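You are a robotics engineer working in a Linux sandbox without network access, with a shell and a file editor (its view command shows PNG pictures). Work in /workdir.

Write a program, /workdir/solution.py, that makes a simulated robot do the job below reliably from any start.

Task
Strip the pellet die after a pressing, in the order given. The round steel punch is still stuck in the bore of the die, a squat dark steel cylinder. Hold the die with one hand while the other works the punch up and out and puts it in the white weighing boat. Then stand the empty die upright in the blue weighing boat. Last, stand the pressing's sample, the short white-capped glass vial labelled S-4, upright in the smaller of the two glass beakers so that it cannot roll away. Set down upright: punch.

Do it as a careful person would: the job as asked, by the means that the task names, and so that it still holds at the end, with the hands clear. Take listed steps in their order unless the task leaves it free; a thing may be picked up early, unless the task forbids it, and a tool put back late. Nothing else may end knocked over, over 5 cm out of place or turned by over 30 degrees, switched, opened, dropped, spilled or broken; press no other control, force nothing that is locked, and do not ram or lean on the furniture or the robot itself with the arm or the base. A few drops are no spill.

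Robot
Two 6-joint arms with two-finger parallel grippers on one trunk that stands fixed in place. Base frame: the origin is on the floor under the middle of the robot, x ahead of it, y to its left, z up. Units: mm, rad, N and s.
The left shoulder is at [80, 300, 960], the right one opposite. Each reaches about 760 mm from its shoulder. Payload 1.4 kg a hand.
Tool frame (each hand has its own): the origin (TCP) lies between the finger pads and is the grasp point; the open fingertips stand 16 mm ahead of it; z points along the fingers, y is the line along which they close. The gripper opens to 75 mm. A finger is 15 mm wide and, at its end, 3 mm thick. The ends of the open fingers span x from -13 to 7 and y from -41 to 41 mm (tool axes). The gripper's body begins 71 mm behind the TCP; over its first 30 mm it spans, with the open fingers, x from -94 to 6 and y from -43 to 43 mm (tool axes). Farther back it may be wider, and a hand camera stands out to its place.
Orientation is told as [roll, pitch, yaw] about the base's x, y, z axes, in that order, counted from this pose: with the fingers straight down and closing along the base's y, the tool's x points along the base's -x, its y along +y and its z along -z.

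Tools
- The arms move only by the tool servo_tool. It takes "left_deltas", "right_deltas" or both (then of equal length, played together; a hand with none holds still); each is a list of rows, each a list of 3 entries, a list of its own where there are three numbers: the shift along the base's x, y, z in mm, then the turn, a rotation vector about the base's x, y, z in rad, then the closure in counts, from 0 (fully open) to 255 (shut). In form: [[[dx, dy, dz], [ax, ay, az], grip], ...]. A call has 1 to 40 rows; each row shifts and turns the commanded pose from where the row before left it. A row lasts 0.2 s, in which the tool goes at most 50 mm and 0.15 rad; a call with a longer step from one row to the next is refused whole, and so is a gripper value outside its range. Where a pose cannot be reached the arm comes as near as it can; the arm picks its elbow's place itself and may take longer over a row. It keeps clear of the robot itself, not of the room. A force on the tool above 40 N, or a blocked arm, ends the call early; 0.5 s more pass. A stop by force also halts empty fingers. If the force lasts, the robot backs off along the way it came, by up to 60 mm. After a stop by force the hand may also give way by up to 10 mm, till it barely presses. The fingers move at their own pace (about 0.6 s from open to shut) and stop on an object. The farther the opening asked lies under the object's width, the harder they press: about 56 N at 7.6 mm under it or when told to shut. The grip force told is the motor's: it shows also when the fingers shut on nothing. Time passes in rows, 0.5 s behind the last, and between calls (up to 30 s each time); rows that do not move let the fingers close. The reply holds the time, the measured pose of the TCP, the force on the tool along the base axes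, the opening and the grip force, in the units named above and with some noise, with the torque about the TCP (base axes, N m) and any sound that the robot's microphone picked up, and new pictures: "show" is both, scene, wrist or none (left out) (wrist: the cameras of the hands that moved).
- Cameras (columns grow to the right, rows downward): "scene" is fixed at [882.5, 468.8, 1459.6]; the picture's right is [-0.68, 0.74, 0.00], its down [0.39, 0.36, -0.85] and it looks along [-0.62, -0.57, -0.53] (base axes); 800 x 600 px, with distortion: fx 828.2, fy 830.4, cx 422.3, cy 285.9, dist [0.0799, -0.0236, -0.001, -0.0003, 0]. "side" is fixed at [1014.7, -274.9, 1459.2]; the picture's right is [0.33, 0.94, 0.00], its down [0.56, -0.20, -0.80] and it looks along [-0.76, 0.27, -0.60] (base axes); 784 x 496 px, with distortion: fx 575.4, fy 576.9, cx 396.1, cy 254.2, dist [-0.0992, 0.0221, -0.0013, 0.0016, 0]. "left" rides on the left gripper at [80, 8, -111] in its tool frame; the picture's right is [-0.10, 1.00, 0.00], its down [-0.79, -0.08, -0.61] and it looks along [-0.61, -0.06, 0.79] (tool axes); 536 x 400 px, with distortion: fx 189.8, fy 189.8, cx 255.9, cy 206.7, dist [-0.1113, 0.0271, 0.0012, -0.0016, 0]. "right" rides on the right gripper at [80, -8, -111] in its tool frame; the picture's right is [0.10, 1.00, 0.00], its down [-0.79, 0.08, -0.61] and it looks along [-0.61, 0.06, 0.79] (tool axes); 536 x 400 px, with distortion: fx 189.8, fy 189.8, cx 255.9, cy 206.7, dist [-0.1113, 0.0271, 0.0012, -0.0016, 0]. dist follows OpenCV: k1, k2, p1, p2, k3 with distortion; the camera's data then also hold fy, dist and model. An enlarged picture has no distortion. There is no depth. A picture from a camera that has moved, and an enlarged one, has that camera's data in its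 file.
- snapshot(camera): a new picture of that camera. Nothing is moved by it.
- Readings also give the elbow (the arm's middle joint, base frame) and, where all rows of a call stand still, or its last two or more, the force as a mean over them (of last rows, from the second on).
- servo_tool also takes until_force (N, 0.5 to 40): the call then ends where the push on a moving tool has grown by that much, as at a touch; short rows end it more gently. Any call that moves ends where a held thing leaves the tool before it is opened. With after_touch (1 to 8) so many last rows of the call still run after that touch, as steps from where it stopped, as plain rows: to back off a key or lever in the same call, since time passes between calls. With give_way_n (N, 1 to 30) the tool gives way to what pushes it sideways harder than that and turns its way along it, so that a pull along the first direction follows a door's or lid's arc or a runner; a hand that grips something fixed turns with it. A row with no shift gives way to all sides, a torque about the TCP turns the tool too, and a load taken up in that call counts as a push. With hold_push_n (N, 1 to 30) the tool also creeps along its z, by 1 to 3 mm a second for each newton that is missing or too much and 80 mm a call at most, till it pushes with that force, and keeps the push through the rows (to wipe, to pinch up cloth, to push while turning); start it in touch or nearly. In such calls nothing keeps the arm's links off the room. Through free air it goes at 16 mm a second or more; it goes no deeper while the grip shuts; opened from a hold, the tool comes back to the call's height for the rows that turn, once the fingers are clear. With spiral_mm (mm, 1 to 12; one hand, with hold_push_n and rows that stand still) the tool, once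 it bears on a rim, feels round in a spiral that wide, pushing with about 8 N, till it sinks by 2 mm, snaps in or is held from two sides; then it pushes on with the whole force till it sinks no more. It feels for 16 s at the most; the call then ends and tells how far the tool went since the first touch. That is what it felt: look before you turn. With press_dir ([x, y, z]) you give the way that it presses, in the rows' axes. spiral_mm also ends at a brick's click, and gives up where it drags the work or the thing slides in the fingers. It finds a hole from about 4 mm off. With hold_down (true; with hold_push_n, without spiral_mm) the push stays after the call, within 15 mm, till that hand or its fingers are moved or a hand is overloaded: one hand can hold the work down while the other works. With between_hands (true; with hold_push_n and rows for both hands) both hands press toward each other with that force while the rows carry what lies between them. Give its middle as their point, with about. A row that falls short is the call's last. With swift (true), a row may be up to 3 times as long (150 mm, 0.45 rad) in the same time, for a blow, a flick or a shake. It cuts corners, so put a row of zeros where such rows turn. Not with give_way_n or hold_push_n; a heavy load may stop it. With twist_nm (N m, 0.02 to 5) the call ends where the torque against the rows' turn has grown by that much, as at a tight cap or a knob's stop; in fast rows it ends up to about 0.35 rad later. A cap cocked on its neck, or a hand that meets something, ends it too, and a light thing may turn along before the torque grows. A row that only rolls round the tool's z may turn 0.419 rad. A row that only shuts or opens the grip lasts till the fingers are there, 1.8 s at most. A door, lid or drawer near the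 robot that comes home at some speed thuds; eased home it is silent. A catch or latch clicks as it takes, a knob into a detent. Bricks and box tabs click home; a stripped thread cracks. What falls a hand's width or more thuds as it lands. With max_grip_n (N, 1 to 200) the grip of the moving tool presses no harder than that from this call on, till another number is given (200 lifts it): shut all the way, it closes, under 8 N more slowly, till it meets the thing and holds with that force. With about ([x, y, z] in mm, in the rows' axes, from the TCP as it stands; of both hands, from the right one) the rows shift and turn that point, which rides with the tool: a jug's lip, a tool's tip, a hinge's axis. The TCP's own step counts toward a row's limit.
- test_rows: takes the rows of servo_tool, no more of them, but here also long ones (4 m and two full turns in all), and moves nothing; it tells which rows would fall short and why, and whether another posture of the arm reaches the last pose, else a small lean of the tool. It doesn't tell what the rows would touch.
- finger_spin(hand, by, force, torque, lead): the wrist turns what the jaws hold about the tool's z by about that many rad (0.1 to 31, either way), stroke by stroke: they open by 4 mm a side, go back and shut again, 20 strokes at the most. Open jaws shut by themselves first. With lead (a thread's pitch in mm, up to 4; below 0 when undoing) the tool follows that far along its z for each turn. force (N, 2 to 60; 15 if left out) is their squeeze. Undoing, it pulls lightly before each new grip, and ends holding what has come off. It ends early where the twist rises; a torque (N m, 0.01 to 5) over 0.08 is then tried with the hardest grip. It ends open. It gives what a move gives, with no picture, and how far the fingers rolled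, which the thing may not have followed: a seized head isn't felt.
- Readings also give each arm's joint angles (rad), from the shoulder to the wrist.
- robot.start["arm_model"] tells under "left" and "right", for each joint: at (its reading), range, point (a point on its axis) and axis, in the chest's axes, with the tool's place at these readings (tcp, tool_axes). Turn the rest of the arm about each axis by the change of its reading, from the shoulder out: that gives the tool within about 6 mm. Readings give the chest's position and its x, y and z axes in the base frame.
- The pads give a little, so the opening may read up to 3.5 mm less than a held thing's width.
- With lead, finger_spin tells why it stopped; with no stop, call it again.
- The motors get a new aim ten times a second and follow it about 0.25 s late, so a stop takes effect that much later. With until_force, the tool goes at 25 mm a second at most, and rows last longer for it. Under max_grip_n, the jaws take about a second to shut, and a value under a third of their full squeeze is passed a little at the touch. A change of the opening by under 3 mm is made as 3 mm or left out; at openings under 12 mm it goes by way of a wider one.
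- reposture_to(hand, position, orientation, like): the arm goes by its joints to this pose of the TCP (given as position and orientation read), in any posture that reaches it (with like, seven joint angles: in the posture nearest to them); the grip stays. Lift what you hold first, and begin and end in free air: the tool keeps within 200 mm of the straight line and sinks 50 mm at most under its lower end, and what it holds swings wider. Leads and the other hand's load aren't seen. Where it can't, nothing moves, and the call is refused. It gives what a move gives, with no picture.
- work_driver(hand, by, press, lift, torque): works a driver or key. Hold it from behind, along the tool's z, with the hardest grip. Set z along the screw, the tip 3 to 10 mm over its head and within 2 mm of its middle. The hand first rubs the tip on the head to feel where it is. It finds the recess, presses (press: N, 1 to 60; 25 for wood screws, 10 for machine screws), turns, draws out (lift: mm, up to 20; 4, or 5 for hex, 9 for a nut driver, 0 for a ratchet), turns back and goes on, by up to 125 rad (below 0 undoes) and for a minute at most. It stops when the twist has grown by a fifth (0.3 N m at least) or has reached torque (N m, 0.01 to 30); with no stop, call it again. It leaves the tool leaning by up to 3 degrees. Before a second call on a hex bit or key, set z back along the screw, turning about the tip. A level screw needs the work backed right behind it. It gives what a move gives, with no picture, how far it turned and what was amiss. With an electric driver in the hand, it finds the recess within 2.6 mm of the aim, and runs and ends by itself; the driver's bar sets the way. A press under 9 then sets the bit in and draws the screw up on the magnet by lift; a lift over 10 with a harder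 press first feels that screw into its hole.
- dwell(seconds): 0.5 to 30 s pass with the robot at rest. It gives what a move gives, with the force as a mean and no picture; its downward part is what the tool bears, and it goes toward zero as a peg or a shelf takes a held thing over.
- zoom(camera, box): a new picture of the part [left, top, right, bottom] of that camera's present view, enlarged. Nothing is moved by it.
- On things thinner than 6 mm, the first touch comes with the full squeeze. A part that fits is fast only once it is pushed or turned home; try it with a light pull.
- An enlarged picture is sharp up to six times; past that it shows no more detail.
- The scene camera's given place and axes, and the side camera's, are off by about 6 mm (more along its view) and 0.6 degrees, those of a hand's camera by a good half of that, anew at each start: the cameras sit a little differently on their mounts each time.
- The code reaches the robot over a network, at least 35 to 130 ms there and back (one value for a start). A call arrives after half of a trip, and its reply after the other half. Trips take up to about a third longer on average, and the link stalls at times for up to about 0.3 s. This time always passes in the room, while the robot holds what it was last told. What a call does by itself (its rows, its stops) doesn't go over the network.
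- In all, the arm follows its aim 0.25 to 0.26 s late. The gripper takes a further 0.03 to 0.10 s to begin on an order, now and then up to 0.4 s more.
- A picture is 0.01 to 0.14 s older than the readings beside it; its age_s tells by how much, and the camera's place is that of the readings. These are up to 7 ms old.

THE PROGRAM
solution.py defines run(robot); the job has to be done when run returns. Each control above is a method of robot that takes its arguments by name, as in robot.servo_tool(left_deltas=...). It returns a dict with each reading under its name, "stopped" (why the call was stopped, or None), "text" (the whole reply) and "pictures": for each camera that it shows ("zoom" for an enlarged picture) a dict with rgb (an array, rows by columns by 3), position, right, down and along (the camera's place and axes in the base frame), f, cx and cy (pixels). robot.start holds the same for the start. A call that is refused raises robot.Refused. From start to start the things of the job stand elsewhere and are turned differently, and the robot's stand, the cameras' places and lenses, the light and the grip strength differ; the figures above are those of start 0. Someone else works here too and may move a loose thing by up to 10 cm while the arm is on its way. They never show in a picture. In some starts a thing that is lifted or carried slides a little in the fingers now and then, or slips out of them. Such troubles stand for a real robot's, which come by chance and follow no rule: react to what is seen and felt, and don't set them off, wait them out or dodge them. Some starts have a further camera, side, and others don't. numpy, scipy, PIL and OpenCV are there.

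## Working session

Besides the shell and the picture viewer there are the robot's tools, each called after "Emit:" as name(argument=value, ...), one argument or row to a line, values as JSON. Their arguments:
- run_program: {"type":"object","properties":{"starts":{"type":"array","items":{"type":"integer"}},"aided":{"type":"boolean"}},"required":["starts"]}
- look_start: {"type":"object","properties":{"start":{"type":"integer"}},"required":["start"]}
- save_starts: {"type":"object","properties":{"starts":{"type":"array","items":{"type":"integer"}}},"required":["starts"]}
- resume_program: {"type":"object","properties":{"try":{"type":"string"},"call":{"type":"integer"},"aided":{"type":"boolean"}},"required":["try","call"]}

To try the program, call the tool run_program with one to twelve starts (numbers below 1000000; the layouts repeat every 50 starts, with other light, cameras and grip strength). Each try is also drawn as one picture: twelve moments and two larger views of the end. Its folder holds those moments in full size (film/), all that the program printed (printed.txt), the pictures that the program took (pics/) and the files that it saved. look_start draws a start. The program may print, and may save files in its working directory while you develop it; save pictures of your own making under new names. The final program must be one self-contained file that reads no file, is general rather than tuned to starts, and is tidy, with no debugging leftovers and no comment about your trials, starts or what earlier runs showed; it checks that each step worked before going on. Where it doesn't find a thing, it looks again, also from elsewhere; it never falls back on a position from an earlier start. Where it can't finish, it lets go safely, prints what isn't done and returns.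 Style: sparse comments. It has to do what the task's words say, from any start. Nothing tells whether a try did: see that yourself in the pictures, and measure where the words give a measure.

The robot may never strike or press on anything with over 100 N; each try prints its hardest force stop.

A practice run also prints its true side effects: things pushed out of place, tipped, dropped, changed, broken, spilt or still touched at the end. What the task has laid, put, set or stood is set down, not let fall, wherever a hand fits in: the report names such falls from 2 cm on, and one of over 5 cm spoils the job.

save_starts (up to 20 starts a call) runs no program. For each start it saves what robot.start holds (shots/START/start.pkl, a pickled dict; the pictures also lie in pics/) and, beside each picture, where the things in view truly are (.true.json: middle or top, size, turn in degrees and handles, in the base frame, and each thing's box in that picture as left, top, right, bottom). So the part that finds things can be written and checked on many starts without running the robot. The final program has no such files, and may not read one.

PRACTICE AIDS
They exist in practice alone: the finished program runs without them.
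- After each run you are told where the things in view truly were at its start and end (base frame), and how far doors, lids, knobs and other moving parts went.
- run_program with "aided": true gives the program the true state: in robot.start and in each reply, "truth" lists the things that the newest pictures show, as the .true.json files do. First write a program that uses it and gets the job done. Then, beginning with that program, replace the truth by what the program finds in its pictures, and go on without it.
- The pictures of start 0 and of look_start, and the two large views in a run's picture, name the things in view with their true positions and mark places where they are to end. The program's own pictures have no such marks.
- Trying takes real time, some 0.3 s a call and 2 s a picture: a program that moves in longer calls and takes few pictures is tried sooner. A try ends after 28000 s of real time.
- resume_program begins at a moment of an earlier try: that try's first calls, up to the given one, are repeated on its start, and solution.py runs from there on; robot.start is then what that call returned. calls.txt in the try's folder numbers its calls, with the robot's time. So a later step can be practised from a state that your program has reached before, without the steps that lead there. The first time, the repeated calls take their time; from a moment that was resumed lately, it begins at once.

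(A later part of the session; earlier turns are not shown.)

Emit:
run_program(
  starts=[206,3,6,7,8,9],
  aided=true,
)

```text
start 206: the program ran to its end; ended at 252 s after 234 calls; force stops 0; side effects: none; picture: runs/020_start206/film.png
truly, at the start (base frame, mm): pellet die middle [450.0, 0.0, 880.0], turned -90.0 degrees; die punch middle [450.0, 0.0, 893.0], turned -90.0 degrees; weighing boat middle [513.0, 180.0, 870.0], turned -166.0 degrees; weighing boat middle [598.0, -71.0, 870.0], turned 36.0 degrees; vial middle [410.0, -200.0, 890.0], turned -90.0 degrees; small beaker middle [534.0, -336.0, 898.0], turned -96.0 degrees; vial cap middle [410.0, -200.0, 917.0], turned -90.0 degrees; stirring rod middle [630.0, -350.0, 863.0], turned -88.0 degrees; teaspoon middle [640.0, 230.0, 867.0], turned -86.0 degrees; tall vial middle [650.0, 450.0, 908.0], turned -90.0 degrees; vial cap middle [650.0, 450.0, 953.0], turned -90.0 degrees; pellet press power button middle [730.0, -405.0, 955.0], slid to -0.0 (shut 0.0, open 2.0); balance tare button middle [752.0, 200.0, 917.0], slid to -0.0 (shut 0.0, open 2.0); pellet press release button middle [757.0, -405.0, 976.0], slid to -0.0 (shut 0.0, open 2.0); vortex mixer middle [717.0, -570.0, 897.0], turned -90.0 degrees; pellet press start button middle [785.0, -405.0, 998.0], slid to -0.0 (shut 0.0, open 2.0)
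truly, at the end (base frame, mm): pellet die middle [599.0, -73.0, 887.0], turned -105.0 degrees; die punch middle [511.0, 182.0, 889.0], turned -25.0 degrees; weighing boat middle [516.0, 180.0, 870.0], turned -165.0 degrees; weighing boat middle [599.0, -73.0, 870.0], turned 35.0 degrees; vial middle [534.0, -336.0, 893.0], turned -70.0 degrees; small beaker middle [533.0, -335.0, 898.0], turned -95.0 degrees; vial cap middle [534.0, -336.0, 920.0], turned -70.0 degrees; stirring rod middle [630.0, -350.0, 863.0], turned -88.0 degrees; vial cap middle [650.0, 450.0, 953.0], turned -90.0 degrees; tall vial middle [650.0, 450.0, 908.0], turned -90.0 degrees; teaspoon middle [640.0, 230.0, 867.0], turned -86.0 degrees; pellet press power button middle [730.0, -405.0, 955.0], slid to -0.0 (shut 0.0, open 2.0); pellet press release button middle [757.0, -405.0, 976.0], slid to -0.0 (shut 0.0, open 2.0)
truly, parts that move: pellet press power button slides from 0 (shut) to 2 (open) mm: -0 at the start, -0 to -0 on the way, -0 at the end; balance tare button slides from 0 (shut) to 2 (open) mm: -0 at the start, -0 to -0 on the way, -0 at the end; pellet press release button slides from 0 (shut) to 2 (open) mm: -0 at the start, -0 to -0 on the way, -0 at the end; pellet press start button slides from 0 (shut) to 2 (open) mm: -0 at the start, -0 to -0 on the way, -0 at the end; balance right door slides from 0 (shut) to 150 (open) mm: 0 at the start, 0 to 0 on the way, 0 at the end; pellet press guard door turns from 0 (shut) to 115 (open) degrees: 0 at the start, 0 to 0 on the way, 0 at the end; mixer cup slides from 0 (shut) to 3 (open) mm: -0 at the start, -0 to -0 on the way, -0 at the end
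Setback: the vial left the fingers.
Done: the punch, the die and the vial stand in their places.

start 3: the program ran to its end; ended at 134 s after 127 calls; force stops 0; side effects: none; picture: runs/020_start3/film.png
truly, at the start (base frame, mm): pellet die middle [400.0, -50.0, 880.0], turned -90.0 degrees; die punch middle [400.0, -50.0, 893.0], turned -90.0 degrees; weighing boat middle [473.0, 207.0, 870.0], turned -176.0 degrees; weighing boat middle [481.0, -59.0, 870.0], turned 168.0 degrees; vial middle [360.0, -250.0, 890.0], turned -90.0 degrees; small beaker middle [473.0, -164.0, 898.0], turned 105.0 degrees; vial cap middle [360.0, -250.0, 917.0], turned -90.0 degrees; stirring rod middle [580.0, -400.0, 863.0], turned -88.0 degrees; tall vial middle [600.0, 400.0, 908.0], turned -90.0 degrees; vial cap middle [600.0, 400.0, 953.0], turned -90.0 degrees; teaspoon middle [590.0, 180.0, 867.0], turned -86.0 degrees; pellet press power button middle [680.0, -455.0, 955.0], slid to -0.0 (shut 0.0, open 2.0); balance tare button middle [702.0, 150.0, 917.0], slid to -0.0 (shut 0.0, open 2.0); tall vial middle [600.0, 577.0, 911.0], turned -80.0 degrees; vial cap middle [600.0, 577.0, 956.0], turned -80.0 degrees; vial middle [600.0, 608.0, 893.0], turned -88.0 degrees
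truly, at the end (base frame, mm): pellet die middle [482.0, -60.0, 887.0], turned -70.0 degrees; die punch middle [469.0, 207.0, 889.0], turned 4.0 degrees; weighing boat middle [475.0, 207.0, 870.0], turned -176.0 degrees; weighing boat middle [482.0, -60.0, 870.0], turned 169.0 degrees; vial middle [470.0, -163.0, 893.0], turned -85.0 degrees; small beaker middle [473.0, -164.0, 898.0], turned 105.0 degrees; vial cap middle [470.0, -163.0, 920.0], turned -85.0 degrees; vial cap middle [600.0, 400.0, 953.0], turned -90.0 degrees; tall vial middle [600.0, 400.0, 908.0], turned -90.0 degrees; stirring rod middle [580.0, -400.0, 863.0], turned -88.0 degrees; teaspoon middle [590.0, 180.0, 867.0], turned -86.0 degrees; vial cap middle [600.0, 577.0, 956.0], turned -80.0 degrees; tall vial middle [600.0, 577.0, 911.0], turned -80.0 degrees; vial cap middle [600.0, 608.0, 920.0], turned -88.0 degrees; vial middle [600.0, 608.0, 893.0], turned -88.0 degrees; vial cap middle [600.0, 639.0, 920.0], turned -96.0 degrees
truly, parts that move: pellet press power button slides from 0 (shut) to 2 (open) mm: -0 at the start, -0 to -0 on the way, -0 at the end; balance tare button slides from 0 (shut) to 2 (open) mm: -0 at the start, -0 to -0 on the way, -0 at the end; balance right door slides from 0 (shut) to 150 (open) mm: 0 at the start, 0 to 0 on the way, 0 at the end; pellet press guard door turns from 0 (shut) to 115 (open) degrees: 0 at the start, 0 to 0 on the way, 0 at the end
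Done: the punch, the die and the vial stand in their places.

start 6: the program ran to its end; ended at 197 s after 186 calls; force stops 0; side effects: none; picture: runs/020_start6/film.png
truly, at the start (base frame, mm): pellet die middle [450.0, 0.0, 880.0], turned -90.0 degrees; die punch middle [450.0, 0.0, 893.0], turned -90.0 degrees; weighing boat middle [513.0, 180.0, 870.0], turned -166.0 degrees; weighing boat middle [598.0, -71.0, 870.0], turned 36.0 degrees; vial middle [410.0, -200.0, 890.0], turned -90.0 degrees; small beaker middle [534.0, -336.0, 898.0], turned -96.0 degrees; vial cap middle [410.0, -200.0, 917.0], turned -90.0 degrees; stirring rod middle [630.0, -350.0, 863.0], turned -88.0 degrees; teaspoon middle [640.0, 230.0, 867.0], turned -86.0 degrees; tall vial middle [650.0, 450.0, 908.0], turned -90.0 degrees; vial cap middle [650.0, 450.0, 953.0], turned -90.0 degrees; pellet press power button middle [730.0, -405.0, 955.0], slid to -0.0 (shut 0.0, open 2.0); balance tare button middle [752.0, 200.0, 917.0], slid to -0.0 (shut 0.0, open 2.0); pellet press release button middle [757.0, -405.0, 976.0], slid to -0.0 (shut 0.0, open 2.0); tall vial middle [650.0, 627.0, 911.0], turned -80.0 degrees; pellet press start button middle [785.0, -405.0, 998.0], slid to -0.0 (shut 0.0, open 2.0)
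truly, at the end (base frame, mm): pellet die middle [597.0, -72.0, 887.0], turned -105.0 degrees; die punch middle [509.0, 182.0, 889.0], turned -22.0 degrees; weighing boat middle [514.0, 180.0, 870.0], turned -166.0 degrees; weighing boat middle [597.0, -72.0, 870.0], turned 35.0 degrees; vial middle [539.0, -336.0, 893.0], turned -105.0 degrees; small beaker middle [534.0, -335.0, 898.0], turned -96.0 degrees; vial cap middle [539.0, -336.0, 920.0], turned -105.0 degrees; stirring rod middle [630.0, -350.0, 863.0], turned -88.0 degrees; vial cap middle [650.0, 450.0, 953.0], turned -90.0 degrees; tall vial middle [650.0, 450.0, 908.0], turned -90.0 degrees; teaspoon middle [640.0, 230.0, 867.0], turned -86.0 degrees; pellet press power button middle [730.0, -405.0, 955.0], slid to -0.0 (shut 0.0, open 2.0); pellet press release button middle [757.0, -405.0, 976.0], slid to -0.0 (shut 0.0, open 2.0); vial cap middle [650.0, 627.0, 956.0], turned -80.0 degrees
truly, parts that move: pellet press power button slides from 0 (shut) to 2 (open) mm: -0 at the start, -0 to -0 on the way, -0 at the end; balance tare button slides from 0 (shut) to 2 (open) mm: -0 at the start, -0 to -0 on the way, -0 at the end; pellet press release button slides from 0 (shut) to 2 (open) mm: -0 at the start, -0 to -0 on the way, -0 at the end; pellet press start button slides from 0 (shut) to 2 (open) mm: -0 at the start, -0 to -0 on the way, -0 at the end; balance right door slides from 0 (shut) to 150 (open) mm: 0 at the start, 0 to 0 on the way, 0 at the end; pellet press guard door turns from 0 (shut) to 115 (open) degrees: 0 at the start, 0 to 0 on the way, 0 at the end; mixer cup slides from 0 (shut) to 3 (open) mm: -0 at the start, -0 to -0 on the way, -0 at the end
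Setback: the punch left the fingers.
Done: the punch, the die and the vial stand in their places.

start 7: the program ran to its end; ended at 149 s after 142 calls; force stops 0; side effects: none; picture: runs/020_start7/film.png
truly, at the start (base frame, mm): pellet die middle [500.0, 50.0, 880.0], turned -90.0 degrees; die punch middle [500.0, 50.0, 893.0], turned -90.0 degrees; weighing boat middle [548.0, 224.0, 870.0], turned -41.0 degrees; weighing boat middle [637.0, 90.0, 870.0], turned -33.0 degrees; vial middle [460.0, -150.0, 890.0], turned -90.0 degrees; small beaker middle [562.0, -231.0, 898.0], turned 27.0 degrees; vial cap middle [460.0, -150.0, 917.0], turned -90.0 degrees; stirring rod middle [680.0, -300.0, 863.0], turned -88.0 degrees; teaspoon middle [690.0, 280.0, 867.0], turned -86.0 degrees; tall vial middle [700.0, 500.0, 908.0], turned -90.0 degrees; vial cap middle [700.0, 500.0, 953.0], turned -90.0 degrees; pellet press power button middle [780.0, -355.0, 955.0], slid to -0.0 (shut 0.0, open 2.0); top bench unit drawer middle [650.0, -550.0, 688.0], slid to 0.0 (shut 0.0, open 475.0); balance tare button middle [802.0, 250.0, 917.0], slid to -0.0 (shut 0.0, open 2.0); pellet press release button middle [807.0, -355.0, 976.0], slid to -0.0 (shut 0.0, open 2.0); vortex mixer middle [767.0, -520.0, 897.0], turned -90.0 degrees
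truly, at the end (base frame, mm): pellet die middle [638.0, 92.0, 887.0], turned -80.0 degrees; die punch middle [542.0, 227.0, 889.0], turned -25.0 degrees; weighing boat middle [548.0, 224.0, 870.0], turned -41.0 degrees; weighing boat middle [638.0, 92.0, 870.0], turned -33.0 degrees; vial middle [564.0, -231.0, 893.0], turned -101.0 degrees; small beaker middle [562.0, -231.0, 898.0], turned 28.0 degrees; vial cap middle [564.0, -231.0, 920.0], turned -101.0 degrees; stirring rod middle [680.0, -300.0, 863.0], turned -88.0 degrees; vial cap middle [700.0, 500.0, 953.0], turned -90.0 degrees; teaspoon middle [690.0, 280.0, 867.0], turned -86.0 degrees; tall vial middle [700.0, 500.0, 908.0], turned -90.0 degrees
truly, parts that move: pellet press power button slides from 0 (shut) to 2 (open) mm: -0 at the start, -0 to -0 on the way, -0 at the end; top bench unit drawer slides from 0 (shut) to 475 (open) mm: 0 at the start, 0 to 0 on the way, 0 at the end; balance tare button slides from 0 (shut) to 2 (open) mm: -0 at the start, -0 to -0 on the way, -0 at the end; pellet press release button slides from 0 (shut) to 2 (open) mm: -0 at the start, -0 to -0 on the way, -0 at the end; balance right door slides from 0 (shut) to 150 (open) mm: 0 at the start, 0 to 0 on the way, 0 at the end; pellet press start button slides from 0 (shut) to 2 (open) mm: -0 at the start, -0 to -0 on the way, -0 at the end; mixer cup slides from 0 (shut) to 3 (open) mm: -0 at the start, -0 to -0 on the way, -0 at the end
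Done: the punch, the die and the vial stand in their places.

start 8: the program ran to its end; ended at 201 s after 202 calls; force stops 0; side effects: none; picture: runs/020_start8/film.png
truly, at the start (base frame, mm): pellet die middle [500.0, 0.0, 880.0], turned -90.0 degrees; die punch middle [500.0, 0.0, 893.0], turned -90.0 degrees; weighing boat middle [452.0, 165.0, 870.0], turned -139.0 degrees; weighing boat middle [624.0, 80.0, 870.0], turned 54.0 degrees; vial middle [460.0, -200.0, 890.0], turned -90.0 degrees; small beaker middle [551.0, -177.0, 898.0], turned -121.0 degrees; vial cap middle [460.0, -200.0, 917.0], turned -90.0 degrees; stirring rod middle [680.0, -350.0, 863.0], turned -88.0 degrees; teaspoon middle [690.0, 230.0, 867.0], turned -86.0 degrees; tall vial middle [700.0, 450.0, 908.0], turned -90.0 degrees; vial cap middle [700.0, 450.0, 953.0], turned -90.0 degrees; pellet press power button middle [780.0, -405.0, 955.0], slid to -0.0 (shut 0.0, open 2.0); balance tare button middle [802.0, 200.0, 917.0], slid to -0.0 (shut 0.0, open 2.0); pellet press release button middle [807.0, -405.0, 976.0], slid to -0.0 (shut 0.0, open 2.0); top bench unit drawer middle [650.0, -600.0, 688.0], slid to 0.0 (shut 0.0, open 475.0); tall vial middle [700.0, 627.0, 911.0], turned -80.0 degrees
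truly, at the end (base frame, mm): pellet die middle [625.0, 80.0, 887.0], turned -84.0 degrees; die punch middle [437.0, 253.0, 889.0], turned -29.0 degrees; weighing boat middle [440.0, 254.0, 870.0], turned -137.0 degrees; weighing boat middle [625.0, 80.0, 870.0], turned 55.0 degrees; vial middle [557.0, -173.0, 893.0], turned -85.0 degrees; small beaker middle [550.0, -176.0, 898.0], turned -122.0 degrees; vial cap middle [557.0, -173.0, 920.0], turned -85.0 degrees; vial cap middle [700.0, 450.0, 953.0], turned -90.0 degrees; stirring rod middle [680.0, -350.0, 863.0], turned -88.0 degrees; tall vial middle [700.0, 450.0, 908.0], turned -90.0 degrees; teaspoon middle [690.0, 230.0, 867.0], turned -86.0 degrees
truly, parts that move: pellet press power button slides from 0 (shut) to 2 (open) mm: -0 at the start, -0 to -0 on the way, -0 at the end; balance tare button slides from 0 (shut) to 2 (open) mm: -0 at the start, -0 to -0 on the way, -0 at the end; pellet press release button slides from 0 (shut) to 2 (open) mm: -0 at the start, -0 to -0 on the way, -0 at the end; top bench unit drawer slides from 0 (shut) to 475 (open) mm: 0 at the start, 0 to 0 on the way, 0 at the end; balance right door slides from 0 (shut) to 150 (open) mm: 0 at the start, 0 to 0 on the way, 0 at the end; pellet press start button slides from 0 (shut) to 2 (open) mm: -0 at the start, -0 to -0 on the way, -0 at the end
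Done: the punch, the die and the vial stand in their places.

start 9: the program ran to its end; ended at 158 s after 157 calls; force stops 0; side effects: none; picture: runs/020_start9/film.png
truly, at the start (base frame, mm): pellet die middle [450.0, 0.0, 880.0], turned -90.0 degrees; die punch middle [450.0, 0.0, 893.0], turned -90.0 degrees; weighing boat middle [394.0, 175.0, 870.0], turned 106.0 degrees; weighing boat middle [588.0, -74.0, 870.0], turned 144.0 degrees; vial middle [410.0, -200.0, 890.0], turned -90.0 degrees; small beaker middle [489.0, -332.0, 898.0], turned -161.0 degrees; vial cap middle [410.0, -200.0, 917.0], turned -90.0 degrees; teaspoon middle [640.0, 230.0, 867.0], turned -86.0 degrees; tall vial middle [650.0, 450.0, 908.0], turned -90.0 degrees; vial cap middle [650.0, 450.0, 953.0], turned -90.0 degrees; stirring rod middle [630.0, -350.0, 863.0], turned -88.0 degrees; balance tare button middle [752.0, 200.0, 917.0], slid to -0.0 (shut 0.0, open 2.0); tall vial middle [650.0, 627.0, 911.0], turned -80.0 degrees; vial cap middle [650.0, 627.0, 956.0], turned -80.0 degrees; vial middle [650.0, 658.0, 893.0], turned -88.0 degrees; vial cap middle [650.0, 658.0, 920.0], turned -88.0 degrees
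truly, at the end (base frame, mm): pellet die middle [589.0, -74.0, 887.0], turned -105.0 degrees; die punch middle [395.0, 173.0, 889.0], turned -45.0 degrees; weighing boat middle [396.0, 174.0, 870.0], turned 106.0 degrees; weighing boat middle [589.0, -74.0, 870.0], turned 144.0 degrees; vial middle [489.0, -332.0, 893.0], turned -114.0 degrees; small beaker middle [489.0, -332.0, 898.0], turned -161.0 degrees; vial cap middle [489.0, -332.0, 920.0], turned -114.0 degrees; vial cap middle [650.0, 450.0, 953.0], turned -90.0 degrees; tall vial middle [650.0, 450.0, 908.0], turned -90.0 degrees; stirring rod middle [630.0, -350.0, 863.0], turned -88.0 degrees; teaspoon middle [640.0, 230.0, 867.0], turned -86.0 degrees; pellet press power button middle [730.0, -405.0, 955.0], slid to -0.0 (shut 0.0, open 2.0); pellet press release button middle [757.0, -405.0, 976.0], slid to -0.0 (shut 0.0, open 2.0); vial cap middle [650.0, 627.0, 956.0], turned -80.0 degrees; balance tare button middle [752.0, 200.0, 917.0], slid to -0.0 (shut 0.0, open 2.0); tall vial middle [650.0, 627.0, 911.0], turned -80.0 degrees
truly, parts that move: balance tare button slides from 0 (shut) to 2 (open) mm: -0 at the start, -0 to -0 on the way, -0 at the end; pellet press power button slides from 0 (shut) to 2 (open) mm: -0 at the start, -0 to -0 on the way, -0 at the end; pellet press release button slides from 0 (shut) to 2 (open) mm: -0 at the start, -0 to -0 on the way, -0 at the end; pellet press start button slides from 0 (shut) to 2 (open) mm: -0 at the start, -0 to -0 on the way, -0 at the end; pellet press guard door turns from 0 (shut) to 115 (open) degrees: 0 at the start, 0 to 0 on the way, 0 at the end; mixer cup slides from 0 (shut) to 3 (open) mm: -0 at the start, -0 to -0 on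 the way, -0 at the end
Done: the punch, the die and the vial stand in their places.
```

```bash
cd /workdir; ./lg2 020_start6 | head -40; ./lg2 020_start8; grep -h check_hold runs/020*/log.txt | sed 's/.*check_hold//' | awk '{print $1,$NF}' | sort | uniq -c | sort -k3 -n | awk '{printf "%s:%s ",$2,$3}'
```

```text
 0.0 #0 cwd /workdir/runs/020_start6
 4.7 #16 stock B[592.4 -76.5] W[508.5 173.9] die [444.6 -6.4] | vial [ 403.3 -207.8 859. ]
 4.7 #16 > approach right die 95 59 [0, 1]
 21.1 #21 > approach left die -85 63 [0, 1, 2, 3]
 36.9 #35 > approach right die 95 59 [2, 3]
 46.4 #44 STOPPED stopped in row 3 (left hand): the held thing left the tool; the commanded pose is now the measured one
 46.4 #44 ! pull the punch left the fingers
 57.9 #54 look_for_punch_in_die LOADED0
 57.9 #58 look_for_punch_in_die LOADED0
 57.9 #58 stock B[592.3 -77.2] W[508.4 173.7] die [444.6 -6.7] | vial [ 403.3 -208.1 859. ]
 57.9 #58 > approach right die 95 59 [0, 1]
 69.4 #62 > approach left die -85 63 [0, 1, 2, 3]
 84.9 #76 > approach right die 95 59 [2, 3]
102.1 #91 > put left white boat
125.9 #113 stock B[592.3 -77.3] W[509.4 173.5] die [444.7 -7.1] | vial [ 403.2 -208.3 859. ] | punch [504.1 174.9 863. ]
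125.9 #113 plan_transfer die g31   blue boat = (0.79 g31 right 40.00 40) 
125.9 #113 > approach right die 40 40 [0, 1, 2, 3]
141.2 #126 > put right blue boat
152.6 #138 MOVE off right [-1.4 -1. -3.2] calls 6 q [22.3 45.2 63.3 30.8 2.7 -1.7]
160.6 #148 stock B[591.4 -78.] W[509.4 173.4] die [591.4 -78.8 867. ] | vial [ 403.2 -208.4 859. ] | punch [504. 174.9 863. ]
160.6 #148 plan_transfer vial g57   small beaker = (0.79 g57 right 10.00 26) 
160.6 #148 > approach right vial 10 26 [0, 1, 2, 3]
175.6 #162 > put right small beaker
188.8 #176 MOVE off right [-1.6 1.2 -0.5] calls 6 q [-4.4 29.8 75.9 48.1 0.3 0.4]
195.4 #186 stock B[591.4 -78.1] W[509.4 173.4] die [591.4 -78.9 867. ] | vial [ 531.9 -344.1 863. ] | punch [504. 174.8 863. ]
195.4 #186 end; real 443 {'servo_tool': 319, 'zoom': 83, 'snapshot': 9}
 0.0 #0 cwd /workdir/runs/020_start8
 4.6 #24 stock B[633.4 89.4] W[461.2 172.] die [510.2 7.4] | vial [ 471.7 -192.8 859. ]
 4.6 #24 roomier_spot left 0.25 = [530.2 87.4] 
 4.6 #24 plan_transfer die g31   = (0.79 g31 left -30.00 30) 
 4.6 #24 > approach left die -30 30 [0, 1, 2, 3]
 35.0 #41 > put_aside left
 48.4 #55 stock B[633.4 88.2] W[461. 171.6] die [525.9 87.7] | vial [ 471.6 -193.2 859. ]
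 48.4 #55 > approach right die 85 59 [0, 1]
 57.7 #61 > approach left die -90 63 [0, 1, 2, 3]
 75.2 #77 MOVE off left [-3.9 0.4 -2.4] calls 6 q [-10.5 39.8 77.1 44.3 -61.2 68.6]
 76.4 #78 > approach right die 85 59 [2, 3]
 95.3 #94 > put left white boat
127.7 #131 stock B[633.4 88.] W[448. 259.9] die [523. 87.9] | vial [ 471.6 -193.3 859. ] | punch [445.3 259. 863. ]
127.7 #131 plan_transfer die g31   blue boat = (0.79 g31 left -20.00 45) 
127.7 #131 > approach left die -20 45 [0, 1, 2, 3]
143.5 #144 > put left blue boat
159.5 #161 stock B[634. 88.] W[447.9 259.9] die [633.8 87.4 867. ] | vial [ 471.6 -193.4 859. ] | punch [445.3 259. 863. ]
159.5 #161 plan_transfer vial g57   small beaker = (0.79 g57 right 10.00 32) 
159.5 #161 > approach right vial 10 32 [0, 1, 2, 3]
178.2 #178 > put right small beaker
179.9 #180 DEPTH BEAKER 0.45 -> 0.47 [-3.3 -0.6 0.8]
199.5 #202 stock B[634. 88.] W[448. 259.9] die [633.8 87.5 867. ] | vial [ 568.1 -165.1 863. ] | punch [445.3 259. 863. ]
199.5 #202 end; real 516 {'servo_tool': 360, 'zoom': 106, 'snapshot': 13}
right:0.0 right:0.1 right:0.2 right:0.4 right:0.8 left:2.8 left:5.1 left:5.3 right:5.4 right:5.7 right:5.8 left:7.2 
```

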